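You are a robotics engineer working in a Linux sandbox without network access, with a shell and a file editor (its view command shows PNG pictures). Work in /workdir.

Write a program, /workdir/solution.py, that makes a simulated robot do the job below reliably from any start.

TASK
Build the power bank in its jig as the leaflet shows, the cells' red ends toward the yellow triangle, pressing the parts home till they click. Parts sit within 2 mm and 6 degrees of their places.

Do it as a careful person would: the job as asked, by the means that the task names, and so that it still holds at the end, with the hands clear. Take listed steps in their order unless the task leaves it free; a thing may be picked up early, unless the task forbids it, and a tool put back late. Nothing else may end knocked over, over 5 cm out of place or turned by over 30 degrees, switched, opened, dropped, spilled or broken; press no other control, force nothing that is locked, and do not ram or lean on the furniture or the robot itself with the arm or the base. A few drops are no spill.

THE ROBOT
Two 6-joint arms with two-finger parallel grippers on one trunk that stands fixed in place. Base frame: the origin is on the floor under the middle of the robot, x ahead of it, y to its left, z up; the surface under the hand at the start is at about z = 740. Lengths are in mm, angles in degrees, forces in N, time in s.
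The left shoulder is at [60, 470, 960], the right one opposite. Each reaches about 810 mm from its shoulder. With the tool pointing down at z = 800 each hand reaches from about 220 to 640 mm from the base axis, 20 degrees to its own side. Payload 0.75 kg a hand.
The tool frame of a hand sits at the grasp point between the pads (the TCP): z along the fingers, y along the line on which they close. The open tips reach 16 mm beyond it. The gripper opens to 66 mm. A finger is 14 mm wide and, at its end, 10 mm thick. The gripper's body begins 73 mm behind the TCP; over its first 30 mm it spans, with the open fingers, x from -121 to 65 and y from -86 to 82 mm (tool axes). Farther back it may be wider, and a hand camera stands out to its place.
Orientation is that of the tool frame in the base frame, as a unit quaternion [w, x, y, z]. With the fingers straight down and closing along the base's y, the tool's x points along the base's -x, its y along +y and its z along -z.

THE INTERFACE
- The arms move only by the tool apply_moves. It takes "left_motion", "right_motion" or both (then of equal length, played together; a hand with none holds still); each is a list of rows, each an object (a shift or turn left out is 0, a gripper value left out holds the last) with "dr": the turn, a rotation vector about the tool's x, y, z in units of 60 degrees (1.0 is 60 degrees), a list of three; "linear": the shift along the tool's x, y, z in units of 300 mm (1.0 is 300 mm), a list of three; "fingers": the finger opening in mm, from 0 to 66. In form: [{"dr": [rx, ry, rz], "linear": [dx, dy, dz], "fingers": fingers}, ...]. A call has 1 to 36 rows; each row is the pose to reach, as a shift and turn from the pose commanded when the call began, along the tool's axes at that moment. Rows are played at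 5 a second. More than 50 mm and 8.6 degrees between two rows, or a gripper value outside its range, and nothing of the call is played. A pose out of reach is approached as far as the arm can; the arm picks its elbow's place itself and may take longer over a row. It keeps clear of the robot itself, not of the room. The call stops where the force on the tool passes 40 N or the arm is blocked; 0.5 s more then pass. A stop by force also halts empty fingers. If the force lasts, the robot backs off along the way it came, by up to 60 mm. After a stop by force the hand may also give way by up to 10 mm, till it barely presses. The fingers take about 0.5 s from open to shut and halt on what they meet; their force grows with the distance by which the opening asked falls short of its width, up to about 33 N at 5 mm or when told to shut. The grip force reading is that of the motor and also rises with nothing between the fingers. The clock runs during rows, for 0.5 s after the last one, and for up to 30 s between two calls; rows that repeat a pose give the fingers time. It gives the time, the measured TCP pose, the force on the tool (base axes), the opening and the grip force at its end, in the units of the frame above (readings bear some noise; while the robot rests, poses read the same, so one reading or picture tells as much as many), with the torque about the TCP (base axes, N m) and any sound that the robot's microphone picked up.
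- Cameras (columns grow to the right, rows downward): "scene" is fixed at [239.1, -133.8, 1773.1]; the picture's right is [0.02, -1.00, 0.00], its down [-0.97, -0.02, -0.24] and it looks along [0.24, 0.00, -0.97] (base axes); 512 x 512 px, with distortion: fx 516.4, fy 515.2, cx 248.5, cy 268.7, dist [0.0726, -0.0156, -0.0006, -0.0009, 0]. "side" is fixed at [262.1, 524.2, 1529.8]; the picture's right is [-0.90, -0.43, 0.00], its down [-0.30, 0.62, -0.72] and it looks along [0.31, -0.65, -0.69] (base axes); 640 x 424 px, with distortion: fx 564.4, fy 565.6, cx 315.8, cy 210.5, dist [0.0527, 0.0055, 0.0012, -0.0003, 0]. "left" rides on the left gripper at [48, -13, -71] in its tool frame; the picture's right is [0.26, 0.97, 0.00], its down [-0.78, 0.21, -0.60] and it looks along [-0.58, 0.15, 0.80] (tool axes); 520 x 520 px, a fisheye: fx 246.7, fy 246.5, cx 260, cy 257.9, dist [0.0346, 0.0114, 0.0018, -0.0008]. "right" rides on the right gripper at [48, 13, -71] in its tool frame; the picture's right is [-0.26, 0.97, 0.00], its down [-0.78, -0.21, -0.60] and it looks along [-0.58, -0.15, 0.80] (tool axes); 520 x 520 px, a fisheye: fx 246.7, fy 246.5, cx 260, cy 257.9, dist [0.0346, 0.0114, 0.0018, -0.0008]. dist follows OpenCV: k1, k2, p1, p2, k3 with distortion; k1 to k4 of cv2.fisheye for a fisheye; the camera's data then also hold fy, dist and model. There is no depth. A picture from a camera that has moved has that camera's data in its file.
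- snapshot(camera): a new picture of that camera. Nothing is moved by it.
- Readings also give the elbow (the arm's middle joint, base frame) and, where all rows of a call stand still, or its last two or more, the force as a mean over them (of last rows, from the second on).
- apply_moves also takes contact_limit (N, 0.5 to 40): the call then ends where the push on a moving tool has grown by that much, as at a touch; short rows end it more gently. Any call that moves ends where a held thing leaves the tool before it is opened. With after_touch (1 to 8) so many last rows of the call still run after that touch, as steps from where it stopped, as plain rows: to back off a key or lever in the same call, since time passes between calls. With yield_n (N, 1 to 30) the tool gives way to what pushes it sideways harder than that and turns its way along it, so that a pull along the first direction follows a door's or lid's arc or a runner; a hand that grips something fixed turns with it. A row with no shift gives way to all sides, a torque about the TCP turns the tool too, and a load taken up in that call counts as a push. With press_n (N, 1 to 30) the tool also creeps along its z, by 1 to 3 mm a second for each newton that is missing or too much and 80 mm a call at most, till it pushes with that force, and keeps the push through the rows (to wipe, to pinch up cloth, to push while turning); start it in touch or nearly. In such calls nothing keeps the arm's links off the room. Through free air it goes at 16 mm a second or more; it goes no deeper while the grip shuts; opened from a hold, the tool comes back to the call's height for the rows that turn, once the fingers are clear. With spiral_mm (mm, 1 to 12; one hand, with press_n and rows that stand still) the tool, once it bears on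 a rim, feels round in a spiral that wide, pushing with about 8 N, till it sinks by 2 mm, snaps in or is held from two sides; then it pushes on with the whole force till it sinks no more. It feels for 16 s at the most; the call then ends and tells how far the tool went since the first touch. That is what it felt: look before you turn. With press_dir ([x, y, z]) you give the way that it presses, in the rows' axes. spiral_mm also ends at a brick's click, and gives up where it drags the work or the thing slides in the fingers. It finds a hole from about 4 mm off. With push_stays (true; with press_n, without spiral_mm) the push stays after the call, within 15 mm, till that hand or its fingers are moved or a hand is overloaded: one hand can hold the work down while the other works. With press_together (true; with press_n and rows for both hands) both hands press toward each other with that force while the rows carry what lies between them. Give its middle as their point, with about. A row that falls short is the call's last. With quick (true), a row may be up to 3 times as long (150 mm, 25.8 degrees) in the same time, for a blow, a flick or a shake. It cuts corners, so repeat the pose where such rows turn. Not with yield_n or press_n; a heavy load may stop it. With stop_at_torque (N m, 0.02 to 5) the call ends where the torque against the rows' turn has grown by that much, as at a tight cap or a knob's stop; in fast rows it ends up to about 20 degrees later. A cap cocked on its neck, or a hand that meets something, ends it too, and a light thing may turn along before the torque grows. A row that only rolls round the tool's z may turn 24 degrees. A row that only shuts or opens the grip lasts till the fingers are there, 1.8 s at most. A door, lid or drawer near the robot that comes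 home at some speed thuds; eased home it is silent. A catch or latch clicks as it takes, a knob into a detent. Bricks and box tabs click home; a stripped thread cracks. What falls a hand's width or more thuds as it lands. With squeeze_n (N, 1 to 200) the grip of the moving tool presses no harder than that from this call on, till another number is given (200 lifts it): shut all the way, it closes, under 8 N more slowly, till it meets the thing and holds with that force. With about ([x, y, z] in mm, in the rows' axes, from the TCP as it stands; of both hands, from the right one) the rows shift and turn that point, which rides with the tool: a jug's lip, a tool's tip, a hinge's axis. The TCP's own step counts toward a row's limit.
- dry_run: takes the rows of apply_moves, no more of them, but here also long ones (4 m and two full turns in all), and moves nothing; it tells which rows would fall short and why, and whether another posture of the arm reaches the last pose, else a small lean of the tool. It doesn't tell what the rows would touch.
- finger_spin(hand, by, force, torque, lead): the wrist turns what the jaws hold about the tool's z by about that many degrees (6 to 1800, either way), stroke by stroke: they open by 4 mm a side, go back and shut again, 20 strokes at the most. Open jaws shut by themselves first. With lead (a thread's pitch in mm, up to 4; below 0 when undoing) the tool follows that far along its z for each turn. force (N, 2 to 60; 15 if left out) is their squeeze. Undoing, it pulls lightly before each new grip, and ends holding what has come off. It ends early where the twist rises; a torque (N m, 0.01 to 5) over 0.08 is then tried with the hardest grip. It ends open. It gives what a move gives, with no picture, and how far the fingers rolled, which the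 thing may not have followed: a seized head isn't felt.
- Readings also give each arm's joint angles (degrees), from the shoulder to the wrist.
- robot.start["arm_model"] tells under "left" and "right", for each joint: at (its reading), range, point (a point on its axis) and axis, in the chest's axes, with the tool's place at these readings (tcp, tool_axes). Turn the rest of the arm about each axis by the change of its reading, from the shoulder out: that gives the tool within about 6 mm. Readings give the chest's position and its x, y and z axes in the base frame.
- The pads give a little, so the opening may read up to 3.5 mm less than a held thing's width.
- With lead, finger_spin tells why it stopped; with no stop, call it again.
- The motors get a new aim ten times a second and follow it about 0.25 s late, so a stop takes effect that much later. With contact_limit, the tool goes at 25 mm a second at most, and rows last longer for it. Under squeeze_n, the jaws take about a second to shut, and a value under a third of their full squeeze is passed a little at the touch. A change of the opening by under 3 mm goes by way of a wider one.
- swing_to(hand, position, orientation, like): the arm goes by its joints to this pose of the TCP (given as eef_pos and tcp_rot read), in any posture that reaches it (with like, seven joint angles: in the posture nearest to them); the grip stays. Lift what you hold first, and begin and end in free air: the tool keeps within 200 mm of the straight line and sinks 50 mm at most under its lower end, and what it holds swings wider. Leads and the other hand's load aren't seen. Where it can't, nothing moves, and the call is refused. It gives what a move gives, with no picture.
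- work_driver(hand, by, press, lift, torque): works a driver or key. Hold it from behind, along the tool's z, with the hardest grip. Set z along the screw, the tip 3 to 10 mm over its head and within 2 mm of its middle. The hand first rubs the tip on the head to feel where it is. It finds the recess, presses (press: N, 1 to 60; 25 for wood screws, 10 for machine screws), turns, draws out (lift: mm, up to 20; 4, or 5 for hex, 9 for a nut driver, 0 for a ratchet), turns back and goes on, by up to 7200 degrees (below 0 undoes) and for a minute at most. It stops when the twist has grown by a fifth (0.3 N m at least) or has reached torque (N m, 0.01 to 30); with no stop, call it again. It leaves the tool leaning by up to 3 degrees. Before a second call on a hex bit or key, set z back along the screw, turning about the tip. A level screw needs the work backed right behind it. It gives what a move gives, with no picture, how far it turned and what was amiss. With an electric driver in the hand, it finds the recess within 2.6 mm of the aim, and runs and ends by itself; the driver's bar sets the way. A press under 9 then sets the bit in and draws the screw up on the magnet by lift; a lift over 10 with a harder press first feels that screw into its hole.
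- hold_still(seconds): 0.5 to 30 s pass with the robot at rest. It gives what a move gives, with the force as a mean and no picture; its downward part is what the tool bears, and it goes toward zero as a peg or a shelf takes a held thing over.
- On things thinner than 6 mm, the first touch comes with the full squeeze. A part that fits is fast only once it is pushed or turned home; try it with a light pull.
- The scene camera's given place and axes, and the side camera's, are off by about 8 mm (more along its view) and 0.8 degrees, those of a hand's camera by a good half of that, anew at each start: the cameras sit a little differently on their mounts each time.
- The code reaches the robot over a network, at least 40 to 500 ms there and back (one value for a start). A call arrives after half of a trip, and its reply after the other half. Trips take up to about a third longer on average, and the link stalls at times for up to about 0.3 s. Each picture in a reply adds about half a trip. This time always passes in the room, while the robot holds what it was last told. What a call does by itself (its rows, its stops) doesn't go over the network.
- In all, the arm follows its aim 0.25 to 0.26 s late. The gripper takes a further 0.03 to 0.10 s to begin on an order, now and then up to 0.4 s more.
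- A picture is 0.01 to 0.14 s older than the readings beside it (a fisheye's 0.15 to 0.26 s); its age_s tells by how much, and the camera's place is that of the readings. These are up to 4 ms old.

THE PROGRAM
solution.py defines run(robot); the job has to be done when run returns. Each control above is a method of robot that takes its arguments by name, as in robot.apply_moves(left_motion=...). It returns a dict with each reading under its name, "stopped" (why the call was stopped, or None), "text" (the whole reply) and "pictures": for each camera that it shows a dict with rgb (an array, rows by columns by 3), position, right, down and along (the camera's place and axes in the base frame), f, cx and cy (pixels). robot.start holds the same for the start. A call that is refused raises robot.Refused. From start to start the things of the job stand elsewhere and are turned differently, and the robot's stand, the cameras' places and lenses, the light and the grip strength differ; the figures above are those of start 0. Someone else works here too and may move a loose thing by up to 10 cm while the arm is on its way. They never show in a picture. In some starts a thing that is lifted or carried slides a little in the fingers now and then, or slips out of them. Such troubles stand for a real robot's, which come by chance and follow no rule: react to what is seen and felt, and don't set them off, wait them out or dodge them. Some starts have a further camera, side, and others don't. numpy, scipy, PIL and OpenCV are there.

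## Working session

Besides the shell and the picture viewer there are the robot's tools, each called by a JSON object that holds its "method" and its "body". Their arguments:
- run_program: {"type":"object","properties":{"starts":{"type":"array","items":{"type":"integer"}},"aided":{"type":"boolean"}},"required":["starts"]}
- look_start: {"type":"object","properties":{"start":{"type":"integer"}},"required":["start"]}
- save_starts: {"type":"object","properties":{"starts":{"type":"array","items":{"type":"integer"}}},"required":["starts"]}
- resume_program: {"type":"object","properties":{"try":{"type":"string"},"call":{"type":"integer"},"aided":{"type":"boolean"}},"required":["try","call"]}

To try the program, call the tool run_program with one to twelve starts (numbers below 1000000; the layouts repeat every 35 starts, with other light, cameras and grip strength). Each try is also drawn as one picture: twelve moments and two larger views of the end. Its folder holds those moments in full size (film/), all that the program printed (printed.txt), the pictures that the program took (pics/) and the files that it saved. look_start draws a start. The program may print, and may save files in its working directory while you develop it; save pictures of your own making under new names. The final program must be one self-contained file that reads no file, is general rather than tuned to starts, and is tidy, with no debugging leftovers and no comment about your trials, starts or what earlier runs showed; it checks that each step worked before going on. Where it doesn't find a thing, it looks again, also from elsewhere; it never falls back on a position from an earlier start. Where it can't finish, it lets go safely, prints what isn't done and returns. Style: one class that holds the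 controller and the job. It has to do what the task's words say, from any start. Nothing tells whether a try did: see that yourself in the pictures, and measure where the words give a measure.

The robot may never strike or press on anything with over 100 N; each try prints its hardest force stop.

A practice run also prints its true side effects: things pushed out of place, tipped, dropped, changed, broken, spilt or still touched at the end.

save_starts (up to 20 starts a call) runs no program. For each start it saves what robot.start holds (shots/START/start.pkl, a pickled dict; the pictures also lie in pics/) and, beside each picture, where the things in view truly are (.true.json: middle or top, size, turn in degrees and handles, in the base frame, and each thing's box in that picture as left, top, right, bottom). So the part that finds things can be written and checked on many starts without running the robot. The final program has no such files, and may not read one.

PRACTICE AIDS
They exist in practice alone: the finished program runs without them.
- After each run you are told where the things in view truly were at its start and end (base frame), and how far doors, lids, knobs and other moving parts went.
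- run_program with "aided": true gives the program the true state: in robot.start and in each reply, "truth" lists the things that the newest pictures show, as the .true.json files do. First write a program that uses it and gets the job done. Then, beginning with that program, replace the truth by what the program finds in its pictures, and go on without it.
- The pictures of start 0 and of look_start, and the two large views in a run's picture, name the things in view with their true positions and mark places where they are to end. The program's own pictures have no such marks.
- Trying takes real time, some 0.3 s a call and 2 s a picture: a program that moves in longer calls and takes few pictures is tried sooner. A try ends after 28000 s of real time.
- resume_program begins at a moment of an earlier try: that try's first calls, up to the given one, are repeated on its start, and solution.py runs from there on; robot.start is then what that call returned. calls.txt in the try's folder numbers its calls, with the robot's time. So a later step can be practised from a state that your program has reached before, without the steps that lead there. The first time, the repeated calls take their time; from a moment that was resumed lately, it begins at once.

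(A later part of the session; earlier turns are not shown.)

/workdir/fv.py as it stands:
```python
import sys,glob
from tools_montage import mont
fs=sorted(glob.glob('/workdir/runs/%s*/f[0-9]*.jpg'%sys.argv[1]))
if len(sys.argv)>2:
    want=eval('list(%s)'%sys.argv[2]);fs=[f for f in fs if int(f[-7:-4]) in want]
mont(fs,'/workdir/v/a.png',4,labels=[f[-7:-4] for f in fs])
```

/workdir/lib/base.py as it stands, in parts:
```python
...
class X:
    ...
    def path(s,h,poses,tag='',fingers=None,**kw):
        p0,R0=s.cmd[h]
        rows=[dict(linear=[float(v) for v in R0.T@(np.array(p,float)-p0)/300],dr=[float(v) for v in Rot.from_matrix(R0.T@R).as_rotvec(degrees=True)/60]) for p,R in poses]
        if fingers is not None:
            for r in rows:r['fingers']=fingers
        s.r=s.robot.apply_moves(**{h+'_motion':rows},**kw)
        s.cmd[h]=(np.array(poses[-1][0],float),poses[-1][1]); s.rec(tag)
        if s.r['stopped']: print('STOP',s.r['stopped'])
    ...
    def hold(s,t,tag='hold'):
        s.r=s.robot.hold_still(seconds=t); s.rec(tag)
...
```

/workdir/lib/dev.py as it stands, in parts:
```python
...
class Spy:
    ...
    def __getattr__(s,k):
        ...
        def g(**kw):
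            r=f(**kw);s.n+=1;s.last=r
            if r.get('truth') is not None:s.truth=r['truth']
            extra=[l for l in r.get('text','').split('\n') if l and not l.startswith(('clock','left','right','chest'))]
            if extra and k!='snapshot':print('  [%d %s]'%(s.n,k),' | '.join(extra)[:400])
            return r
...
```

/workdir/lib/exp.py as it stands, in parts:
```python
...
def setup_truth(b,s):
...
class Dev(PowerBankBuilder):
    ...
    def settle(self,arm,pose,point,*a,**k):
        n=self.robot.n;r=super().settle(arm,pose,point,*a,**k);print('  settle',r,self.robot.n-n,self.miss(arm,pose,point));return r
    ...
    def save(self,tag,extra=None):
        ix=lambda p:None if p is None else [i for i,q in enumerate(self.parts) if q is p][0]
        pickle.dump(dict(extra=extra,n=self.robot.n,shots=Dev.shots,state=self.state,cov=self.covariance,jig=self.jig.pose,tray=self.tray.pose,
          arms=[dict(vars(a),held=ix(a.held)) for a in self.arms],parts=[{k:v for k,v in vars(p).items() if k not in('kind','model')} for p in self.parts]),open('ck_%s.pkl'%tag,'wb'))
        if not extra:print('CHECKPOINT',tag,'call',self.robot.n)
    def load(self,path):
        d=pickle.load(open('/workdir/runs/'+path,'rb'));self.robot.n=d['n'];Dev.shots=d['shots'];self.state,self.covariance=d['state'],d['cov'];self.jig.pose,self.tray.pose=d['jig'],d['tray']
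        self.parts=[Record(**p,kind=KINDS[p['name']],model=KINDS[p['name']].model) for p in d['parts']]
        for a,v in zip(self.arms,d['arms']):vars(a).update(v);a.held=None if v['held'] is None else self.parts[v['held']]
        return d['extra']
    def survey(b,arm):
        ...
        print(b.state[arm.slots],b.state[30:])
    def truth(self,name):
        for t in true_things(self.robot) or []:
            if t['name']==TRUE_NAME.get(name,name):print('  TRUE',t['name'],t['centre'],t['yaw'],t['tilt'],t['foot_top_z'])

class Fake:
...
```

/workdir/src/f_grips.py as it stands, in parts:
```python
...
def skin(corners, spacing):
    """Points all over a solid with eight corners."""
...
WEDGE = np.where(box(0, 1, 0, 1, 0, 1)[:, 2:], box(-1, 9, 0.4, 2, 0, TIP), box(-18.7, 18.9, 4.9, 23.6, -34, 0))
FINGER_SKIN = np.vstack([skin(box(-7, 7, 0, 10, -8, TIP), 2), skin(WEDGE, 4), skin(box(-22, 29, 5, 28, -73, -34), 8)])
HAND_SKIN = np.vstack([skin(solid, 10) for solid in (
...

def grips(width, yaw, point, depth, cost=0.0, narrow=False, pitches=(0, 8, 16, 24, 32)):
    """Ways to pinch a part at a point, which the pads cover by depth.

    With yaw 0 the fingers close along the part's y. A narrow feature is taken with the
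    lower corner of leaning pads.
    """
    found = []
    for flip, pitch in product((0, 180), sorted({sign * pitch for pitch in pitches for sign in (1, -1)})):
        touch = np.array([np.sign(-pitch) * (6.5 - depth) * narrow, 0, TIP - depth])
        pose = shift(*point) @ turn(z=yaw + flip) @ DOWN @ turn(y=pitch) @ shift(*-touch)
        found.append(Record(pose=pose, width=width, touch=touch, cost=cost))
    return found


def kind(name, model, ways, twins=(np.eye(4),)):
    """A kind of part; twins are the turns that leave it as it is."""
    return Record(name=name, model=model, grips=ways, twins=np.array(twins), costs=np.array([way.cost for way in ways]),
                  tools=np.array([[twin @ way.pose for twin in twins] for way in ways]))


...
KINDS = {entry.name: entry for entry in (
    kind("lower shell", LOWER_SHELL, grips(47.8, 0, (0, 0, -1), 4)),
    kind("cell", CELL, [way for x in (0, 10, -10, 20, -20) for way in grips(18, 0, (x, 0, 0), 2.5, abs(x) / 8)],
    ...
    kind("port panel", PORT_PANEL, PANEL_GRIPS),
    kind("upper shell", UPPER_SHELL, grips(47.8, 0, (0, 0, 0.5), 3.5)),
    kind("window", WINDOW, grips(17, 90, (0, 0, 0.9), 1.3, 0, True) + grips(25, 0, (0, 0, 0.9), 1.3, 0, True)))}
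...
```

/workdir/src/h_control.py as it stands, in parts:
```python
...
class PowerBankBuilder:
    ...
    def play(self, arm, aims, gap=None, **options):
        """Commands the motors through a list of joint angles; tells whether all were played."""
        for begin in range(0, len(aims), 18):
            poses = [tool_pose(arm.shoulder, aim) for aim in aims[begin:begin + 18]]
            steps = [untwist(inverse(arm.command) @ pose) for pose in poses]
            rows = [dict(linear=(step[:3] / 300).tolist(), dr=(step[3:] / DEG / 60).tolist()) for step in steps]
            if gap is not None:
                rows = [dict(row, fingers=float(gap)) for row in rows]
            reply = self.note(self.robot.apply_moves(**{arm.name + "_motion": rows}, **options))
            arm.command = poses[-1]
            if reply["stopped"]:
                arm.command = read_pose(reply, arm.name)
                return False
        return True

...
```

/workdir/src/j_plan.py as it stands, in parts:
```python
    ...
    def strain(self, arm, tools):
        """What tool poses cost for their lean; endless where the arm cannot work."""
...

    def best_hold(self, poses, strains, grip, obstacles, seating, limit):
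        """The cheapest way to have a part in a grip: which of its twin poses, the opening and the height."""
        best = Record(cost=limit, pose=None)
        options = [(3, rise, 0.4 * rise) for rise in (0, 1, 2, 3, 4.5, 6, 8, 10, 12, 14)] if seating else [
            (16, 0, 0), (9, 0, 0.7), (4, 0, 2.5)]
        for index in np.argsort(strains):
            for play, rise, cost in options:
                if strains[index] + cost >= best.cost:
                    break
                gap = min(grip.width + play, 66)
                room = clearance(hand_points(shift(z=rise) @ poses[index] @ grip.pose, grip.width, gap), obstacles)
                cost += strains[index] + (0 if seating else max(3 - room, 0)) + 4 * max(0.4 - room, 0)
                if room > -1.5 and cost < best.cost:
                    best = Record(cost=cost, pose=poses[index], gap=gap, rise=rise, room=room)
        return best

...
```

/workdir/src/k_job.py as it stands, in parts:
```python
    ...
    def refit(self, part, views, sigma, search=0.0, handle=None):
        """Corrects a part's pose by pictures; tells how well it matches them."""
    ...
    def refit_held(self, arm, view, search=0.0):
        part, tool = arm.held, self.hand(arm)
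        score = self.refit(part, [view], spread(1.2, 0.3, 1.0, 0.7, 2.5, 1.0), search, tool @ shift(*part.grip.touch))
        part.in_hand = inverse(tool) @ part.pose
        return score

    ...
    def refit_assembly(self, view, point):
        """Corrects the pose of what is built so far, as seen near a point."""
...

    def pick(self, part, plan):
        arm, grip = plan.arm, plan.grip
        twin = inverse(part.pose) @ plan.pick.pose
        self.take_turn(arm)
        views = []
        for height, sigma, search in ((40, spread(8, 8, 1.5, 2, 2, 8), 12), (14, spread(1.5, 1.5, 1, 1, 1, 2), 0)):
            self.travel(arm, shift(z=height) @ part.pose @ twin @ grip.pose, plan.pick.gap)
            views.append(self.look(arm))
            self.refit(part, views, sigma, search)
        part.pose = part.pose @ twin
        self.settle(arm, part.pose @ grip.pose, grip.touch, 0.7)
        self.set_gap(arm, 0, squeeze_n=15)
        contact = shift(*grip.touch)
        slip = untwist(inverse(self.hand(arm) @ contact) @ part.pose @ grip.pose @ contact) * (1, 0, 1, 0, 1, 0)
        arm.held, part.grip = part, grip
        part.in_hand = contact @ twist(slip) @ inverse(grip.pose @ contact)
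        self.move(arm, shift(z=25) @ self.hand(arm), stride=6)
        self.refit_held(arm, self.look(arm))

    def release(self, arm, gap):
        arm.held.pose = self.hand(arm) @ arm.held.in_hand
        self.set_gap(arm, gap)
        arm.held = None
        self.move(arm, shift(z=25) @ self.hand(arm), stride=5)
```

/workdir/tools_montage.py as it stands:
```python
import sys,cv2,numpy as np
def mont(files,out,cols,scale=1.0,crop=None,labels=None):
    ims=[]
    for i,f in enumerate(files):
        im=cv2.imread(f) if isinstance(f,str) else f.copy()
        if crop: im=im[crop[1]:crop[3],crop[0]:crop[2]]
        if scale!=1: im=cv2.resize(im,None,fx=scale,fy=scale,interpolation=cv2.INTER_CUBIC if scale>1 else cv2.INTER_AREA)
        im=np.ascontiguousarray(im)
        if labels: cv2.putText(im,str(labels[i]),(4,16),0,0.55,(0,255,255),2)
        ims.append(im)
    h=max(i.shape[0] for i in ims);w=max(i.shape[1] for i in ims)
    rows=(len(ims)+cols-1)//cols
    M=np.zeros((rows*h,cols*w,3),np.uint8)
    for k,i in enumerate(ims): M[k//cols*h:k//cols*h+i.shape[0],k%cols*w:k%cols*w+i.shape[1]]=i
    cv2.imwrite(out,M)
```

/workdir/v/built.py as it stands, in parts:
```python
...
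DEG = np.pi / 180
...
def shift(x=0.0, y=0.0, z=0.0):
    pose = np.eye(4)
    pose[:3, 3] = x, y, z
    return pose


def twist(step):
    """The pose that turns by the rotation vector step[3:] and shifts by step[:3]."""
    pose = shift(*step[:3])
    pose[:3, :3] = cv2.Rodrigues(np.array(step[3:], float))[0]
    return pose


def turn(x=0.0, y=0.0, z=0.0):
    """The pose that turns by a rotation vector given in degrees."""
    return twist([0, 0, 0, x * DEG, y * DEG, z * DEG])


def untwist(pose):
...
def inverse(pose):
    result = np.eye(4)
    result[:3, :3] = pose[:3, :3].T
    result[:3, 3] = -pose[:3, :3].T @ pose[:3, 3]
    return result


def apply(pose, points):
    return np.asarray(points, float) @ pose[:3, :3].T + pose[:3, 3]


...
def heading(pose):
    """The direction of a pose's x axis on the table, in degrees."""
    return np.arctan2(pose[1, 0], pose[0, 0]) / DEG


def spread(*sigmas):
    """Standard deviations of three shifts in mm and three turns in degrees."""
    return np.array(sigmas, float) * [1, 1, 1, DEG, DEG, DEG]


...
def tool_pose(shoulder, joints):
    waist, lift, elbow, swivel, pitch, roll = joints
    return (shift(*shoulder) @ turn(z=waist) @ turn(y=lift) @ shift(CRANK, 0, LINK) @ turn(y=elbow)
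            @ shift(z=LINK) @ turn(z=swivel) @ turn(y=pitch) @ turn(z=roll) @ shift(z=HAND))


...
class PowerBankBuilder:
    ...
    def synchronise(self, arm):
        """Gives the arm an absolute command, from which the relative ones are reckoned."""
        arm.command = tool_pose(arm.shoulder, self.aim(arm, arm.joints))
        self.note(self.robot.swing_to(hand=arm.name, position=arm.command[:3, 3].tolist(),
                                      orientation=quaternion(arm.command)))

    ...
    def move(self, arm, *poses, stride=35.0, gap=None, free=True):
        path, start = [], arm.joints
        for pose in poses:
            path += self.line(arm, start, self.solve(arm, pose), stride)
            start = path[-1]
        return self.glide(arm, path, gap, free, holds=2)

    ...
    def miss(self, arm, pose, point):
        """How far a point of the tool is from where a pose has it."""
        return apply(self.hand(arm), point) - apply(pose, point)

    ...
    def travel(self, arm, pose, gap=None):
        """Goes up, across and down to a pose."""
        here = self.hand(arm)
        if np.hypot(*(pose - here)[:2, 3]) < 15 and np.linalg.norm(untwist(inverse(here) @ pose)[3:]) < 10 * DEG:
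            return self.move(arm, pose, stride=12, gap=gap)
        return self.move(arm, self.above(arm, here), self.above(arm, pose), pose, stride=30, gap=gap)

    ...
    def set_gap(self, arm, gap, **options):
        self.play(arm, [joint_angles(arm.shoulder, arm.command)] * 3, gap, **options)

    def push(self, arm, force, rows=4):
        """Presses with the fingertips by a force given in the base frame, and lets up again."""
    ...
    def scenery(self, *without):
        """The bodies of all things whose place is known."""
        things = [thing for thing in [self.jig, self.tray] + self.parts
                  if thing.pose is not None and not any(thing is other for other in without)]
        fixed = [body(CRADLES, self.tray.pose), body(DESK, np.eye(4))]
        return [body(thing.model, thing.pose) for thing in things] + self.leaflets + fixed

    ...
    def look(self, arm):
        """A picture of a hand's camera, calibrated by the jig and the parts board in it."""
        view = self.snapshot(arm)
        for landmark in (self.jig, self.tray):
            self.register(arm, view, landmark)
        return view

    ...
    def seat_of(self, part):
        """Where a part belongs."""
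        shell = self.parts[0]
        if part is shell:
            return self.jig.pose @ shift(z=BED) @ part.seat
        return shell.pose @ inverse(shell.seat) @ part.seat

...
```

```bash
cd /workdir && python3 - <<'E'
p='src/f_grips.py';s=open(p).read()
a=s.index("FINGER_SKIN =");b=s.index("def grips(")
s=s[:a]+'''FINGER_SKIN = np.vstack([skin(box(-7, 7, 0, 10, 13, TIP), 1.8), skin(box(-7, 7, 0, 10, -8, 10), 3.6), skin(WEDGE, 5)])
HAND_SKIN = np.vstack([skin(solid, 12) for solid in (
    box(-40, 40, -86, 86, -110, -73), box(30, 65, -33, 33, -100, -62), box(-121, -40, -36, 36, -120, -73),
    box(-22, 29, -50, 50, -73, -38))])
CORNER, GRAIN = np.array([160.0, -520.0]), 0.5
MARGINS = (0.5, 1.5, 3.5, 8.0)


def relief_of(bodies):
    """Height maps of bodies, each grown sideways by one of the margins."""
    heights = np.full((1320, 1840), TABLE, np.float32)
    for thing in bodies:
        model, (rot, place) = thing.model, (thing.pose[:3, :3], thing.pose[:3, 3])
        for corners, planes in zip(model.solids, np.split(model.planes, model.starts[1:])):
            corners, normals = apply(thing.pose, corners), planes[:, :3] @ rot.T
            cells = np.round((corners[:, :2] - CORNER) / GRAIN).astype(np.int32)
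            low, high = np.clip(cells.min(0), 0, heights.shape), np.clip(cells.max(0) + 1, 0, heights.shape)
            if (high <= low).any() or corners[:, 2].max() <= TABLE:
                continue
            x, y = (CORNER[axis] + GRAIN * np.arange(low[axis], high[axis]) for axis in (0, 1))
            top = np.full(high - low, corners[:, 2].max())
            for normal, offset in zip(normals, planes[:, 3] - normals @ place):
                if normal[2] > 0.1:
                    top = np.minimum(top, -(offset + normal[0] * x[:, None] + normal[1] * y) / normal[2])
            covered = cv2.fillConvexPoly(np.zeros(top.shape, np.uint8), cv2.convexHull((cells - low)[:, ::-1].copy()), 1)
            window = heights[low[0]:high[0], low[1]:high[1]]
            np.maximum(window, top * covered, out=window, casting="unsafe")
    return [cv2.dilate(heights, np.ones((int(2 * margin / GRAIN) + 1,) * 2, np.uint8)) for margin in MARGINS]


def overlap(maps, points):
    """For each height map, how far the points must rise to be above it."""
    cells = np.clip(((points[:, :2] - CORNER) / GRAIN + 0.5).astype(int), 0, np.array(maps[0].shape) - 1)
    return np.array([(heights[cells[:, 0], cells[:, 1]] - points[:, 2]).max() for heights in maps])


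def finger_overlap(relief, tool, gap):
    fingers = FINGER_SKIN + (0, gap / 2, 0)
    return overlap(relief[:3], apply(tool, np.vstack([fingers, fingers * (1, -1, 1)])))


def hand_overlap(relief, tool):
    return overlap(relief[3:], apply(tool, HAND_SKIN))[0] + 4


'''+s[b:]
open(p,'w').write(s)
p='src/j_plan.py';s=open(p).read()
a=s.index("    def best_hold(")
s=s[:a]+'''    def hold(self, arm, grip, poses, strains, relief, seating):
        """The cheapest way to have a part in a grip: which of its twin poses, the opening and the height."""
        best = Record(cost=np.inf, arm=arm, grip=grip)
        for index in np.argsort(strains):
            if strains[index] >= best.cost:
                break
            tool = poses[index] @ grip.pose
            bulk, shut = hand_overlap(relief, tool), finger_overlap(relief, tool, grip.width)
            for play, cost in ((2.5, 0),) if seating else ((16, 0), (9, 0.7), (4, 2.5)):
                gap = min(grip.width + play, 66)
                depths = np.maximum(finger_overlap(relief, tool, gap), shut)
                if seating:
                    rise = max(depths[0] + 0.3, bulk, 0)
                    cost += strains[index] + 0.4 * rise if rise < 15 else np.inf
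                else:
                    rise = 0
                    cost += strains[index] + np.clip(depths + 0.3, 0, 1) @ (12, 3, 1) if bulk < 0 else np.inf
                    cost += np.inf if depths[0] > 1.5 else 0
                if cost < best.cost:
                    best = Record(cost=cost, arm=arm, grip=grip, pose=poses[index], gap=gap, rise=rise, seating=seating)
        return best

    def holds(self, part, pose, relief, seating):
        """The cheapest hold for each arm and each grip."""
        sort = part.kind
        return [self.hold(arm, grip, pose @ sort.twins, (1 + seating) * strains, relief, seating)
                for arm in self.arms for grip, strains in zip(sort.grips, self.strain(arm, pose @ sort.tools))]

    def best_match(self, part, holds, pose, relief):
        """Of some holds, the one that serves best with the part at a further pose, and the hold there."""
        sort, best = part.kind, (np.inf, None, None)
        strains = np.vstack([self.strain(arm, pose @ sort.tools) for arm in self.arms])
        least = np.array([hold.cost + hold.grip.cost for hold in holds])
        for index in np.argsort(least + strains.min(1)):
            if least[index] + strains[index].min() >= best[0]:
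                break
            other = self.hold(holds[index].arm, holds[index].grip, pose @ sort.twins, strains[index], relief, False)
            if least[index] + other.cost < best[0]:
                best = least[index] + other.cost, holds[index], other
        return best

    def free_spots(self, part, relief):
        """Poses in which a part can be set down on level ground between the arms."""
        heights, model = relief[2][::4, ::4], part.model
        x, y = CORNER[:, None, None] + 4 * GRAIN * np.indices(heights.shape)
        room = sum(cv2.distanceTransform((np.abs(heights - level) < 0.3).astype(np.uint8), cv2.DIST_L2, 5)
                   for level in (TABLE, TABLE + 5)) * 4 * GRAIN
        room = np.minimum(room, x - self.tray.pose[0, 3] + TRAY.high[0])
        beyond = np.max([np.hypot(x - arm.shoulder[0], y - arm.shoulder[1]) for arm in self.arms], 0) - 575
        cost = np.where(room > 7, (np.maximum(beyond, 0) / 40) ** 2 + np.maximum(25 - room, 0) / 6, np.inf)
        foot = skin(box(*np.c_[model.low, model.high].ravel()), 2.5) - model.low * UP
        spots = []
        for _ in range(14):
            cell = np.unravel_index(cost.argmin(), cost.shape)
            cost[np.hypot(x - x[cell], y - y[cell]) < 16] = np.inf
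            for yaw in range(0, 360, 30):
                pose = shift(x[cell], y[cell], heights[cell]) @ turn(z=yaw)
                points = apply(pose, foot)
                if overlap(relief[2:3], points)[0] < 0.3 and overlap([-heights.repeat(1, 0)], points[:1])[0] < np.inf:
                    spots.append(pose @ shift(z=-model.low[2]))
        return spots

    def plan(self, part):
        """The holds at both ends of a part's next move: to its seat, or to a spot from which it is seated better."""
        sort, relief = part.kind, relief_of(self.scenery(part))
        ends = self.holds(part, part.pose, relief, False), self.holds(part, self.seat_of(part), relief, True)
        least = np.array([[hold.cost + hold.grip.cost / 2 for hold in holds] for holds in ends])
        index = least.sum(0).argmin()
        limit, best = least[:, index].sum(), (ends[0][index], ends[1][index])
        if limit > DETOUR_COST + least.min(1).sum():
            spots = self.free_spots(part, relief)
            bounds = [(least + np.vstack([self.strain(arm, pose @ sort.tools) for arm in self.arms]).min(1)).min(1).sum()
                      for pose in spots]
            for index in np.argsort(bounds)[:25]:
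                if DETOUR_COST + bounds[index] >= limit:
                    break
                there, onward = (self.best_match(part, holds, spots[index], relief) for holds in ends)
                if DETOUR_COST + there[0] + onward[0] < limit:
                    limit, best = DETOUR_COST + there[0] + onward[0], there[1:]
        return best if np.isfinite(limit) else None

'''
s=s.replace("if overlap(relief[2:3], points)[0] < 0.3 and overlap([-heights.repeat(1, 0)], points[:1])[0] < np.inf:","if overlap(relief[2:3], points)[0] < 0.3 and overlap([hollows], points * (1, 1, 0))[0] < 0.3 - heights[cell]:")
s=s.replace("        spots = []\n","        hollows, spots = -relief[0], []\n")
open(p,'w').write(s)
E
cat > plantest.py <<'E'
from lib.exp import *
def desc(p):
    if not p:return None
    a,b=p;lean=lambda h:np.arccos(-(h.pose@a.grip.pose)[2,2])/DEG
    return '%s cost %.1f+%.1f+%.1f w%g lean %.0f/%.0f gap %g rise %.1f %s'%(a.arm.name,a.grip.cost,a.cost,b.cost,a.grip.width,lean(a),lean(b),a.gap,b.rise,'SEAT' if b.seating else (b.pose[:3,3],round(heading(b.pose))))
if __name__=='__main__':
 for s in map(int,sys.argv[1:]):
  r=Fake(s);b=Dev(r);setup_truth(b,s);print('start',s,b.jig.pose[:2,3])
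  for part in b.parts:
    if part.pose is None:continue
    for k in range(3):
        t=time.time();p=b.plan(part);print('  ',part.name,desc(p),'%.1fs'%(time.time()-t),flush=True)
        if not p:break
        part.pose=p[1].pose
        if p[1].seating:break
    part.pose=b.seat_of(part);part.done=True
E
timeout 200 ./py plantest.py 22 4
```

```text
start 22 [365. 200.]
   lower shell left cost 0.0+0.0+0.0 w47.8 lean 0/0 gap 63.8 rise 0.0 SEAT 0.2s
   cell right cost 0.0+0.0+0.0 w18 lean 0/0 gap 34 rise 0.0 (array([322.  , -74.  , 754.07]), 60) 12.6s
   cell left cost 0.0+0.4+2.1 w18 lean 8/0 gap 34 rise 5.2 SEAT 0.5s
   cell right cost 0.0+0.0+0.0 w18 lean 0/0 gap 34 rise 0.0 (array([322.  , -74.  , 754.07]), 60) 14.6s
   cell left cost 0.0+0.4+2.1 w18 lean 8/0 gap 34 rise 5.2 SEAT 0.6s
   cell right cost 0.0+0.0+0.0 w18 lean 0/0 gap 34 rise 0.0 (array([322.  , -74.  , 754.07]), 60) 15.7s
   cell left cost 0.0+0.4+4.4 w18 lean 8/8 gap 34 rise 8.9 SEAT 0.8s
   cell right cost 2.5+7.1+7.1 w18 lean 32/32 gap 34 rise 0.0 (array([322.  , -58.  , 754.07]), -90) 6.5s
   cell left cost 0.0+1.1+4.4 w18 lean 8/8 gap 27 rise 8.9 SEAT 0.5s
   charge board left cost 0.0+0.0+1.5 w4.4 lean 0/0 gap 20.4 rise 3.7 SEAT 0.2s
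   indicator left cost 0.0+1.8+4.0 w20 lean 16/16 gap 36 rise 1.0 SEAT 0.1s
   button right cost 0.0+0.0+0.0 w9 lean 0/0 gap 25 rise 0.0 (array([320. , -42. , 752.5]), 0) 1.0s
   button left cost 0.0+0.0+0.0 w9 lean 0/0 gap 25 rise 0.0 SEAT 0.2s
   torch panel left cost 0.0+4.0+4.0 w6 lean 24/24 gap 22 rise 0.0 (array([320. , -42. , 754.3]), 0) 0.6s
   torch panel left cost 0.0+0.0+1.4 w6 lean 0/0 gap 22 rise 3.5 SEAT 0.2s
   port panel left cost 3.0+0.0+0.0 w38.7 lean 0/0 gap 54.7 rise 0.0 SEAT 0.1s
   upper shell left cost 0.0+0.0+0.0 w47.8 lean 0/0 gap 63.8 rise 0.0 SEAT 0.1s
   window right cost 0.0+0.4+0.4 w17 lean 8/8 gap 33 rise 0.0 (array([312. , -30. , 746.5]), 0) 0.5s
   window left cost 0.0+0.0+0.4 w17 lean 0/0 gap 33 rise 1.0 SEAT 0.2s
start 4 [465.  50.]
   lower shell None 0.4s
   cell right cost 1.2+0.0+0.0 w18 lean 0/0 gap 34 rise 0.0 (array([346.  ,  -8.  , 749.07]), 0) 10.4s
   cell left cost 1.2+0.0+2.1 w18 lean 0/0 gap 34 rise 5.2 SEAT 1.1s
   cell None 0.2s
   cell right cost 0.0+0.4+8.2 w18 lean 8/18 gap 34 rise 9.4 SEAT 0.5s
   cell right cost 2.5+0.4+13.5 w18 lean 8/25 gap 34 rise 11.5 SEAT 4.7s
   charge board right cost 0.0+4.0+10.2 w4.4 lean 24/24 gap 20.4 rise 5.5 SEAT 0.3s
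   indicator right cost 0.0+4.0+4.0 w20 lean 24/24 gap 36 rise 0.0 (array([346. ,  -8. , 744.8]), 90) 0.4s
   indicator left cost 0.0+0.0+0.0 w20 lean 0/0 gap 36 rise 0.0 SEAT 0.1s
   button right cost 0.0+0.0+0.0 w9 lean 0/0 gap 25 rise 0.0 (array([346. ,  -8. , 747.5]), -150) 0.8s
   button left cost 0.0+0.0+0.0 w9 lean 0/0 gap 25 rise 0.0 SEAT 0.2s
   torch panel right cost 0.0+1.8+1.8 w6 lean 16/16 gap 22 rise 0.0 (array([346. ,  -8. , 749.3]), 120) 0.4s
   torch panel left cost 0.0+7.1+16.5 w6 lean 32/32 gap 22 rise 5.7 SEAT 0.3s
   port panel right cost 0.0+0.0+0.0 w6 lean 0/0 gap 22 rise 0.0 (array([346. ,  -8. , 749.3]), 60) 0.5s
   port panel left cost 3.0+0.0+0.0 w38.7 lean 0/0 gap 54.7 rise 0.0 SEAT 0.1s
   upper shell None 0.2s
   window right cost 0.0+0.0+0.0 w17 lean 0/0 gap 33 rise 0.0 (array([346. ,  -8. , 741.5]), 0) 0.3s
   window left cost 0.0+0.0+0.4 w17 lean 0/0 gap 33 rise 1.0 SEAT 0.2s
```

```bash
cd /workdir && python3 - <<'E'
p='src/j_plan.py';s=open(p).read()
s=s.replace("least = np.array([hold.cost + hold.grip.cost for hold in holds])","least = np.array([hold.cost + hold.grip.cost / 2 for hold in holds])")
s=s.replace("if DETOUR_COST + bounds[index] >= limit:","if DETOUR_COST + bounds[index] >= limit - 0.3:")
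open(p,'w').write(s)
p='src/f_grips.py';s=open(p).read()
s=s.replace('''kind("lower shell", LOWER_SHELL, grips(47.8, 0, (0, 0, -1), 4)),''','''kind("lower shell", LOWER_SHELL, [way for x in (0, -25, -50) for way in grips(47.8, 0, (x, 0, -1), 4, (x / 25) ** 2)]),''')
s=s.replace('''kind("upper shell", UPPER_SHELL, grips(47.8, 0, (0, 0, 0.5), 3.5)),''','''kind("upper shell", UPPER_SHELL, [way for x in (0, -25, -50) for way in grips(47.8, 0, (x, 0, 0.5), 3.5, (x / 25) ** 2)]),''')
open(p,'w').write(s)
p='src/k_job.py';s=open(p).read()
s=s.replace('''    def pick(self, part, plan):
        arm, grip = plan.arm, plan.grip
        twin = inverse(part.pose) @ plan.pick.pose
''','''    def pick(self, part, hold):
        arm, grip = hold.arm, hold.grip
        twin = inverse(part.pose) @ hold.pose
''').replace("plan.pick.gap","hold.gap")
s+='''
    def set_down(self, part, hold):
        arm, touch = hold.arm, hold.grip.touch
        goal = hold.pose @ inverse(part.in_hand)
        self.travel(arm, shift(z=14) @ goal)
        self.refit_held(arm, self.look(arm))
        goal = hold.pose @ inverse(part.in_hand)
        self.move(arm, shift(z=5) @ goal, stride=2)
        self.move(arm, shift(z=-1.5) @ goal, stride=1, free=False)
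        self.release(arm, hold.gap)

    def insert(self, part, hold):
        arm, touch = hold.arm, hold.grip.touch
        twin = inverse(self.seat_of(part)) @ hold.pose
        foot = apply(self.seat_of(part), skin(box(*np.c_[part.model.low, part.model.high].ravel()), 2))
        entry = max(overlap(relief_of(self.scenery(part))[1:2], foot)[0] + 1.5, hold.rise)

        def goal(height):
            return shift(z=height) @ self.seat_of(part) @ twin @ inverse(part.in_hand)

        for height in (entry + 14, entry + 3):
            self.travel(arm, goal(height))
            view = self.look(arm)
            self.refit_held(arm, view)
            self.refit_assembly(view, self.seat_of(part)[:3, 3])
        self.settle(arm, goal(entry), touch, 0.45)
        self.move(arm, goal(hold.rise - 0.5), stride=0.8, free=False)
        print("  entry %.1f rise %.1f" % (entry, hold.rise), self.miss(arm, goal(0), touch))
        self.release(arm, hold.gap)
'''
open(p,'w').write(s)
p='lib/exp.py';s=open(p).read()
s=s.replace("    def truth(self,name):",'''    def bring(b,part):
        from plantest import desc
        for k in range(3):
            p=b.plan(part);print(part.name,desc(p));b.pick(part,p[0]);print('  gap',p[0].arm.gap)
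            if p[1].seating:break
            b.set_down(part,p[1]);b.refit(part,[b.look(p[0].arm)],spread(3,3,1,1,1,5),8)
        b.insert(part,p[1]);return p[1].arm
    def check(b,arm,part):
        v=b.look(arm);b.refit_assembly(v,b.seat_of(part)[:3,3]);part.pose=b.seat_of(part);b.refit(part,[v],spread(2,2,3,5,5,5),5)
        print('  OFF SEAT',six(inverse(b.seat_of(part))@part.pose));b.truth(part.name)
    def press_test(b,arm,point,forces=(5,10,15,20,25,30),yaw=0):
        pose=shift(*point)@turn(z=yaw)@DOWN@shift(z=-TIP)
        b.travel(arm,shift(z=16)@pose,0);b.settle(arm,shift(z=5)@pose,(0,0,TIP),.8);b.move(arm,shift(z=-1)@pose,stride=1,free=False)
        print('  touch',b.miss(arm,pose,(0,0,TIP)),arm.force)
        for f in forces:b.push(arm,np.array([0,0,-f]));print('  push',f,b.miss(arm,pose,(0,0,TIP)),arm.force)
        b.move(arm,shift(z=25)@pose,stride=5);b.set_gap(arm,50)
    def truth(self,name):''')
open(p,'w').write(s)
E
cat > solution.py <<'E'
import sys; sys.path.insert(0,'/workdir')
from lib.exp import *
def run(robot):
    robot=Spy(robot);b=Dev(robot);setup_truth(b,22);P=[p.pose for p in b.parts]
    for arm in b.arms:b.synchronise(arm)
    t0=b.tray.pose.copy()
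    b.survey(b.right);b.survey(b.left)
    for p in b.parts:p.pose=b.tray.pose@inverse(t0)@p.pose
    b.save('cal')
    for i,part in enumerate(b.parts[:5]):
        arm=b.bring(part);b.check(arm,part);part.done=True;b.save('in%d'%i)
        if i in(0,1,3):
            top=apply(part.pose,(0,0,0))+[0,0,(4.4,9,9,9)[i]];b.press_test(arm,top);b.check(arm,part);b.save('pressed%d'%i)
E
```

```text
(no output)
```

{"method": "run_program", "body": {"starts": [22], "aided": true}}

```text
start 22: the program crashed; ended at 165 s after 75 calls; force stops 0; side effects: pb low is still touched; picture: runs/018_start22/film.png
truly, at the start (base frame, mm): lower shell middle [328.0, 93.0, 760.0], turned -90.0 degrees; upper shell middle [328.0, 13.0, 759.0], turned -90.0 degrees; lithium cell middle [557.0, -179.0, 749.0], turned -97.0 degrees; lithium cell middle [394.0, -190.0, 749.0], turned -152.0 degrees; lithium cell middle [325.0, -140.0, 754.0], turned 44.0 degrees; lithium cell middle [652.0, -110.0, 749.0], turned 98.0 degrees; charge board middle [480.0, 93.0, 755.0], turned -90.0 degrees; charge indicator middle [480.0, 35.0, 758.0], turned -90.0 degrees; power button middle [291.0, -198.0, 747.0], turned -69.0 degrees; indicator window middle [480.0, -55.0, 755.0], turned -90.0 degrees; port panel middle [441.0, 30.0, 754.0], turned 88.0 degrees; torch panel middle [547.0, 72.0, 752.0], turned 0.0 degrees; power bank parts board middle [380.0, -15.0, 751.0], turned -90.0 degrees; power bank jig middle [365.0, 200.0, 753.0], turned -90.0 degrees; replacement screen middle [305.0, -283.0, 754.0], turned -90.0 degrees; pressure plate middle [465.0, -283.0, 757.0], turned -90.0 degrees
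truly, at the end (base frame, mm): lower shell middle [365.0, 200.0, 766.0], turned -90.0 degrees; upper shell middle [328.0, 13.0, 759.0], turned -90.0 degrees; lithium cell middle [557.0, -179.0, 749.0], turned -97.0 degrees; lithium cell middle [394.0, -190.0, 749.0], turned -152.0 degrees; lithium cell middle [325.0, -140.0, 754.0], turned 44.0 degrees; lithium cell middle [652.0, -110.0, 749.0], turned 98.0 degrees; charge board middle [480.0, 93.0, 755.0], turned -90.0 degrees; charge indicator middle [480.0, 35.0, 758.0], turned -90.0 degrees; power button middle [291.0, -198.0, 747.0], turned -69.0 degrees; indicator window middle [480.0, -55.0, 755.0], turned -90.0 degrees; port panel middle [441.0, 30.0, 754.0], turned 88.0 degrees; torch panel middle [547.0, 72.0, 752.0], turned 0.0 degrees; power bank jig middle [365.0, 200.0, 753.0], turned -90.0 degrees; bed pad middle [305.0, -467.0, 755.0], turned -90.0 degrees; end stop middle [430.0, -469.0, 760.0], turned -90.0 degrees; purple phone middle [305.0, -375.0, 757.0], turned -90.0 degrees
 [ 0.74  0.32 -1.04]
  fit#3 lower shell [-0.25  0.02 -0.24  0.24 -0.02 -0.15] 0.77 1370
  gap 47.8
  fit#4 lower shell [ 0.   -0.01  0.    0.03  0.02 -0.01] 0.80 1370
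  fit#5 asm [ 0.33  0.15  0.03 -0.21  0.08 -0.09] 0.93 79
  fit#6 lower shell [-0.   -0.    0.01 -0.02 -0.   -0.01] 0.81 1369
  fit#7 asm [ 0.12  0.11  0.03 -0.02  0.01 -0.01] 0.94 165
  settle True 4 [-0.41  0.01 -0.76]
  entry 7.7 rise 0.0 [0.45 0.42 2.65]
  fit#8 asm [ 0.15  0.21  0.1  -0.09 -0.05 -0.11] 0.94 312
  fit#9 lower shell [-0.23 -0.28  0.2   0.4  -0.1   0.03] 0.82 1350
  OFF SEAT [-0.23 -0.28  0.2   0.4  -0.1   0.03]
  TRUE lower shell [365.0, 200.0, 767.0] -90.0 0 [760.0, 773.0]
CHECKPOINT in0 call 64
  settle True 2 [ 0.25 -0.54 -0.2 ]
  touch [-0.05 -0.17 -0.29] [-4.1  2.6  5.2]
  push 5 [-0.06 -0.11 -0.48] [-4.   2.6 10.1]
  push 10 [-0.16 -0.01 -0.68] [ 4.1 -3.8 13.8]
  push 15 [-0.26  0.09 -0.78] [ 7.2 -7.2 19.1]
  push 20 [-0.02  0.43 -0.96] [ 0.9 -2.  23.9]
  push 25 [-0.02  0.53 -0.96] [ 9.1 -9.5 28.5]
  push 30 [ 0.02  0.84 -1.07] [ 6.7 -7.  32.4]
Traceback (most recent call last):
  File "solution.py", line 13, in run
    top=apply(part.pose,(0,0,0))+[0,0,(4.4,9,9,9)[i]];b.press_test(arm,top);b.check(arm,part);b.save('pressed%d'%i)
                                                      ~~~~~~~~~~~~^^^^^^^^^
  File "/workdir/lib/exp.py", line 77, in press_test
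    b.move(arm,shift(z=25)@pose,stride=5);b.set_gap(arm,50)
    ~~~~~~^^^^^^^^^^^^^^^^^^^^^^^^^^^^^^^
  File "/workdir/v/built.py", line 743, in move
    return self.glide(arm, path, gap, free, holds=2)
           ~~~~~~~~~~^^^^^^^^^^^^^^^^^^^^^^^^^^^^^^^
  File "/workdir/v/built.py", line 719, in glide
    done = self.play(arm, aims + aims[-1:] * holds, gap)
  File "/workdir/v/built.py", line 705, in play
    reply = self.note(self.robot.apply_moves(**{arm.name + "_motion": rows}, **options))
                      ~~~~~~~~~~~~~~~~~~~~~~^^^^^^^^^^^^^^^^^^^^^^^^^^^^^^^^^^^^^^^^^^^
  File "/workdir/lib/dev.py", line 23, in g
    r=f(**kw);s.n+=1;s.last=r
Refused: row 1 steps farther than a row can; nothing moved
```

```bash
cd /workdir && python3 - <<'E'
p='src/h_control.py';s=open(p).read()
a=s.index("        for begin in range(0, len(aims), 18):");b=s.index("            steps = [untwist")
s=s[:a]+'''        path = [arm.command]
        for aim in aims:
            last = path[-1]
            step = untwist(inverse(last) @ tool_pose(arm.shoulder, aim))
            count = int(max(np.linalg.norm(step[:3]) / 46, np.linalg.norm(step[3:]) / DEG / 8)) + 1
            path += [last @ twist(step * (index + 1) / count) for index in range(count)]
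        for begin in range(1, len(path), 20):
            poses = path[begin:begin + 20]
'''+s[b:]
open(p,'w').write(s)
p='lib/dev.py';s=open(p).read()
s=s.replace("            if extra and k!='snapshot':","            new=set(r)-s.keys;s.keys|=new\n            if new and s.n>12:print('NEWKEYS',{k:str(r[k])[:100] for k in new})\n            if extra and k!='snapshot':").replace("s.n=0;","s.n=0;s.keys=set();")
open(p,'w').write(s)
E
cat > solution.py <<'E'
import sys; sys.path.insert(0,'/workdir')
from lib.exp import *
def run(robot):
    robot=Spy(robot);b=Dev(robot);b.load('018_start22/ck_in0.pkl');print(robot.start.keys())
    for i,part in enumerate(b.parts[:5]):
        arm=b.left
        if i:arm=b.bring(part);b.check(arm,part);part.done=True;b.save('in%d'%i)
        if i in(0,1,3):
            top=apply(part.pose,(0,0,0))+[0,0,(4.4,9,9,9)[i]];b.press_test(arm,top);b.check(arm,part);b.save('pressed%d'%i)
    print(robot.keys)
E
```

```text
(no output)
```

{"method": "resume_program", "body": {"try": "018_start22", "call": 64, "aided": true}}

```text
start 22: the program ran to its end; ended at 679 s after 218 calls; force stops 0; side effects: none; picture: runs/019_start22/film.png
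truly, at the start (base frame, mm): lower shell middle [328.0, 93.0, 760.0], turned -90.0 degrees; upper shell middle [328.0, 13.0, 759.0], turned -90.0 degrees; lithium cell middle [557.0, -179.0, 749.0], turned -97.0 degrees; lithium cell middle [394.0, -190.0, 749.0], turned -152.0 degrees; lithium cell middle [325.0, -140.0, 754.0], turned 44.0 degrees; lithium cell middle [652.0, -110.0, 749.0], turned 98.0 degrees; charge board middle [480.0, 93.0, 755.0], turned -90.0 degrees; charge indicator middle [480.0, 35.0, 758.0], turned -90.0 degrees; power button middle [291.0, -198.0, 747.0], turned -69.0 degrees; indicator window middle [480.0, -55.0, 755.0], turned -90.0 degrees; port panel middle [441.0, 30.0, 754.0], turned 88.0 degrees; torch panel middle [547.0, 72.0, 752.0], turned 0.0 degrees; power bank parts board middle [380.0, -15.0, 751.0], turned -90.0 degrees; power bank jig middle [365.0, 200.0, 753.0], turned -90.0 degrees; replacement screen middle [305.0, -283.0, 754.0], turned -90.0 degrees; pressure plate middle [465.0, -283.0, 757.0], turned -90.0 degrees
truly, at the end (base frame, mm): lower shell middle [365.0, 200.0, 767.0], turned -90.0 degrees; upper shell middle [328.0, 13.0, 759.0], turned -90.0 degrees; lithium cell middle [342.0, 212.0, 771.0], turned -91.0 degrees; lithium cell middle [410.0, 212.0, 777.0], turned -89.0 degrees; lithium cell middle [342.0, 189.0, 771.0], turned -90.0 degrees; lithium cell middle [410.0, 189.0, 778.0], turned -91.0 degrees; charge board middle [480.0, 93.0, 755.0], turned -90.0 degrees; charge indicator middle [480.0, 35.0, 758.0], turned -90.0 degrees; power button middle [291.0, -198.0, 747.0], turned -69.0 degrees; indicator window middle [480.0, -55.0, 755.0], turned -90.0 degrees; port panel middle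 [441.0, 30.0, 754.0], turned 88.0 degrees; torch panel middle [547.0, 72.0, 752.0], turned 0.0 degrees; power bank jig middle [365.0, 200.0, 753.0], turned -90.0 degrees; bed pad middle [305.0, -467.0, 755.0], turned -90.0 degrees; end stop middle [430.0, -469.0, 760.0], turned -90.0 degrees; purple phone middle [305.0, -375.0, 757.0], turned -90.0 degrees
6.3]
  fit#56 asm [ 0.57 -0.62  1.12  0.03  0.51  0.29] 0.69 1485
  fit#57 cell [-0.59 -0.55  4.2  -1.35  1.66  0.22] 0.80 111
  OFF SEAT [-0.59 -0.42  4.21 -1.36  1.66  0.17]
  TRUE lithium cell [342.0, 211.0, 771.0] -91.0 19 [760.0, 782.0]
  TRUE lithium cell [411.0, 212.0, 778.0] -90.0 23 [766.0, 791.0]
  TRUE lithium cell [342.0, 189.0, 771.0] -90.0 9 [761.0, 781.0]
  TRUE lithium cell [652.0, -110.0, 749.0] 98.0 0 [740.0, 758.0]
CHECKPOINT pressed3 call 235
cell right cost 2.5+5.1+4.0 w18 lean 25/24 gap 27 rise 0.0 (array([316.  , -60.  , 754.07]), -90)
  fit#58 cell [ 0.05  0.75 -2.34 -0.7   0.62  0.11] 0.70 88
  fit#59 cell [ 0.25  0.05 -0.16  0.04 -0.09 -0.12] 0.69 191
  settle True 2 [-0.02 -0.28  0.68]
  fit#60 cell [-0.6  -0.15 -0.74  0.15 -0.38  0.68] 0.67 92
  gap 17.4
  fit#61 cell [ 0.11  0.02 -0.41  0.02  0.11  0.1 ] 0.61 93
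  fit#62 cell [-0.84  0.02 -0.43  0.11  0.04  0.32] 0.50 102
cell left cost 0.0+1.1+4.9 w18 lean 8/2 gap 27 rise 12.2 SEAT
  fit#63 cell [ 0.07 -1.94 -0.48  0.93  0.08 -0.22] 0.63 93
  fit#64 cell [ 0.12 -0.01 -0.16 -0.03 -0.05  0.13] 0.60 220
  settle True 2 [-0.6  -0.34  0.31]
  fit#65 cell [ 0.7   0.05 -0.51  0.    0.11 -0.31] 0.68 124
  gap 17.1
  fit#66 cell [ 0.08 -0.03 -0.47 -0.02  0.74  0.05] 0.55 98
  fit#67 asm [ 0.23  0.07  0.33 -0.15  0.01 -0.17] 0.58 718
  fit#68 cell [-0.02  0.02  0.03  0.   -0.06  0.08] 0.47 121
  fit#69 asm [ 0.06 -0.15  0.03  0.2  -0.01  0.05] 0.53 695
  settle False 6 [ 0.07 -0.69  0.81]
  entry 13.0 rise 12.2 [ 0.19 -1.26 11.9 ]
  fit#70 asm [-0.64  0.28  0.57 -0.42 -0.23 -0.08] 0.60 827
  fit#71 cell [-2.83 -0.01  3.91 -0.71  8.32  1.72] 0.72 92
  OFF SEAT [-2.82  0.05  3.92 -0.81  8.35  1.5 ]
  TRUE lithium cell [342.0, 212.0, 771.0] -91.0 18 [760.0, 782.0]
  TRUE lithium cell [410.0, 212.0, 777.0] -89.0 9 [765.0, 788.0]
  TRUE lithium cell [342.0, 189.0, 771.0] -90.0 10 [761.0, 781.0]
  TRUE lithium cell [410.0, 189.0, 778.0] -91.0 22 [766.0, 790.0]
CHECKPOINT in4 call 282
{'clock', 'heard', "right joints allow a turn about the tool's z of", 'right_grasp_force', 'chest axes', 'stopped', "left joints allow a turn about the tool's z of", 'right_moment', 'truth', 'left_moment', 'left_tcp_rot', 'left_joint angles', 'right_eef_pos', 'right_tcp_rot', 'left_grasp_force', 'right_finger_gap', 'left_elbow', 'chest position', 'taken', 'right_mean force', 'left_eef_pos', 'left_force', 'right_joint angles', 'pictures', 'right_elbow', 'left_mean force', 'text', 'left_finger_gap', 'right_force'}
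```

```bash
cd /workdir && grep -v "fit#" runs/019_start22/printed.txt | cut -c1-200 | head -120; ./py fv.py 019 "[22,23,24,25,26,27,41,42,43,44,54,55,56,57,70,71]"
```

```text
dict_keys(['stopped', 'text', 'clock', 'left_eef_pos', 'left_tcp_rot', 'left_force', 'left_moment', 'left_finger_gap', 'left_grasp_force', 'left_joint angles', 'left_elbow', 'right_eef_pos', 'right_tc
NEWKEYS {'clock': '143.9', 'right_grasp_force': '0.0', 'chest axes': '[[1.0, 0.0, 0.0], [0.0, 1.0, 0.0], [0.0, 0.0, 1.0]]', 'stopped': 'None', "left joints allow a turn about the tool's z of": '[210.0
  settle True 2 [ 0.04 -0.84  0.5 ]
  touch [-0.28  0.12 -0.38] [-3.5  0.2  7.9]
  push 5 [-0.26  0.09 -0.58] [ 1.1 -0.3 11.4]
  push 10 [-0.26  0.19 -0.68] [ 2.1 -2.2 14.7]
  push 15 [-0.37  0.35 -0.86] [ 6.4 -7.  21.5]
  push 20 [-0.34  0.19 -1.04] [ 1.3 -1.6 23.6]
  push 25 [-0.56  0.37 -1.14] [ 8.  -6.4 28.9]
  push 30 [-0.53  0.31 -1.22] [ 7.7 -7.3 34. ]
NEWKEYS {'taken': ''}
  OFF SEAT [-0.16  0.02  0.28  0.69 -0.01 -0.06]
  TRUE lower shell [365.0, 200.0, 767.0] -90.0 0 [760.0, 773.0]
CHECKPOINT pressed0 call 77
cell right cost 0.0+0.0+0.0 w18 lean 0/0 gap 34 rise 0.0 (array([316.  , -60.  , 754.07]), 60)
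NEWKEYS {"right joints allow a turn about the tool's z of": '[140.0, -200.0]'}
  settle True 2 [-0.09  0.02  0.7 ]
  gap 17.2
cell left cost 0.0+0.8+3.3 w18 lean 9/8 gap 34 rise 6.2 SEAT
  settle True 1 [-0.5  -0.4   0.49]
  gap 17.5
  settle True 2 [-0.48 -0.02  0.09]
  entry 13.0 rise 6.2 [-0.78  0.15  6.94]
  OFF SEAT [ 1.91  0.48  2.22 -0.27 -0.42 -1.33]
  TRUE lithium cell [342.0, 211.0, 778.0] -90.0 5 [766.0, 790.0]
  TRUE lithium cell [394.0, -190.0, 749.0] -152.0 0 [740.0, 758.0]
  TRUE lithium cell [325.0, -140.0, 754.0] 44.0 0 [745.0, 763.0]
  TRUE lithium cell [652.0, -110.0, 749.0] 98.0 0 [740.0, 758.0]
CHECKPOINT in1 call 118
  settle True 1 [0.64 0.02 0.69]
  touch [ 1.14 -0.57  2.71] [ 2.3 -2.2  8.6]
  push 5 [0.98 0.61 1.71] [ 7.3 -7.1  9. ]
  push 10 [1.1  0.98 1.32] [ 7.4 -7.8 15.4]
  push 15 [0.89 1.42 1.31] [ 3.8 -1.9 15.5]
  push 20 [0.88 1.57 1.13] [ 7.8 -6.2 21.1]
NEWKEYS {'heard': 'snap'}
  [126 apply_moves] heard: snap
  push 25 [-1.53  4.83 -4.28] [ 9.3 -7.2 20.1]
  push 30 [-1.47  4.76 -4.47] [ 8.3 -6.3 30.2]
  OFF SEAT [-1.28 -0.65  8.05 -0.48 -0.19 -0.02]
  TRUE lithium cell [342.0, 212.0, 771.0] -91.0 22 [759.0, 783.0]
  TRUE lithium cell [394.0, -190.0, 749.0] -152.0 0 [740.0, 758.0]
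  TRUE lithium cell [325.0, -140.0, 754.0] 44.0 0 [745.0, 763.0]
  TRUE lithium cell [652.0, -110.0, 749.0] 98.0 0 [740.0, 758.0]
CHECKPOINT pressed1 call 130
cell right cost 0.0+0.0+0.0 w18 lean 0/0 gap 34 rise 0.0 (array([316.  , -60.  , 754.07]), -90)
  settle True 2 [-0.42  0.35 -0.29]
  gap 17.5
cell left cost 0.0+1.2+2.1 w18 lean 8/1 gap 27 rise 5.2 SEAT
  settle True 5 [-0.59 -0.6   0.49]
  gap 17.1
  settle True 2 [ 0.29 -0.03  0.02]
  entry 13.0 rise 5.2 [0.34 1.74 6.06]
  OFF SEAT [-0.79  1.89  0.26 -0.38  3.58  0.91]
  TRUE lithium cell [342.0, 212.0, 771.0] -91.0 20 [759.0, 783.0]
  TRUE lithium cell [410.0, 212.0, 778.0] -90.0 24 [766.0, 791.0]
  TRUE lithium cell [325.0, -140.0, 754.0] 44.0 0 [745.0, 763.0]
  TRUE lithium cell [652.0, -110.0, 749.0] 98.0 0 [740.0, 758.0]
CHECKPOINT in2 call 175
cell right cost 0.0+0.0+0.0 w18 lean 0/0 gap 34 rise 0.0 (array([316.  , -60.  , 754.07]), -90)
  settle True 1 [-0.03  0.5   0.42]
  gap 17.5
cell left cost 0.0+1.2+10.4 w18 lean 8/18 gap 27 rise 14.6 SEAT
  settle True 3 [-0.49  0.24 -0.54]
  gap 17.4
  settle True 4 [-0.02  0.55  0.16]
  entry 14.6 rise 14.6 [-0.02 -0.3  13.9 ]
  OFF SEAT [0. 0. 0. 0. 0. 0.]
  TRUE lithium cell [342.0, 212.0, 771.0] -91.0 19 [759.0, 783.0]
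  TRUE lithium cell [410.0, 212.0, 778.0] -90.0 23 [766.0, 791.0]
  TRUE lithium cell [342.0, 189.0, 778.0] -90.0 4 [768.0, 788.0]
  TRUE lithium cell [652.0, -110.0, 749.0] 98.0 0 [740.0, 758.0]
CHECKPOINT in3 call 220
  settle True 4 [-0.03  0.24  0.89]
  [226 apply_moves] heard: snap
  touch [ 0.27 -2.01  0.26] [-10.8   8.7   8.9]
  push 5 [ 0.14 -1.92  0.17] [-5.9  4.5 13.8]
  push 10 [ 0.23 -1.87 -0.02] [-0.7 -0.2 20. ]
  push 15 [ 0.24 -1.57 -0.12] [ 5.3 -4.5 22.8]
  push 20 [ 0.34 -1.27 -0.22] [ 6.7 -7.5 25.5]
  push 25 [ 0.31 -0.05 -0.42] [ 8.8 -9.6 30. ]
  push 30 [ 0.54 -0.01 -0.5 ] [  8.3 -10.   36.3]
  OFF SEAT [-0.59 -0.42  4.21 -1.36  1.66  0.17]
  TRUE lithium cell [342.0, 211.0, 771.0] -91.0 19 [760.0, 782.0]
  TRUE lithium cell [411.0, 212.0, 778.0] -90.0 23 [766.0, 791.0]
  TRUE lithium cell [342.0, 189.0, 771.0] -90.0 9 [761.0, 781.0]
  TRUE lithium cell [652.0, -110.0, 749.0] 98.0 0 [740.0, 758.0]
CHECKPOINT pressed3 call 235
cell right cost 2.5+5.1+4.0 w18 lean 25/24 gap 27 rise 0.0 (array([316.  , -60.  , 754.07]), -90)
  settle True 2 [-0.02 -0.28  0.68]
  gap 17.4
cell left cost 0.0+1.1+4.9 w18 lean 8/2 gap 27 rise 12.2 SEAT
  settle True 2 [-0.6  -0.34  0.31]
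  gap 17.1
  settle False 6 [ 0.07 -0.69  0.81]
  entry 13.0 rise 12.2 [ 0.19 -1.26 11.9 ]
  OFF SEAT [-2.82  0.05  3.92 -0.81  8.35  1.5 ]
  TRUE lithium cell [342.0, 212.0, 771.0] -91.0 18 [760.0, 782.0]
  TRUE lithium cell [410.0, 212.0, 777.0] -89.0 9 [765.0, 788.0]
  TRUE lithium cell [342.0, 189.0, 771.0] -90.0 10 [761.0, 781.0]
  TRUE lithium cell [410.0, 189.0, 778.0] -91.0 22 [766.0, 790.0]
CHECKPOINT in4 call 282
{'clock', 'heard', "right joints allow a turn about the tool's z of", 'right_grasp_force', 'chest axes', 'stopped', "left joints allow a turn about the tool's z of", 'right_moment', 'truth', 'left_mom
```

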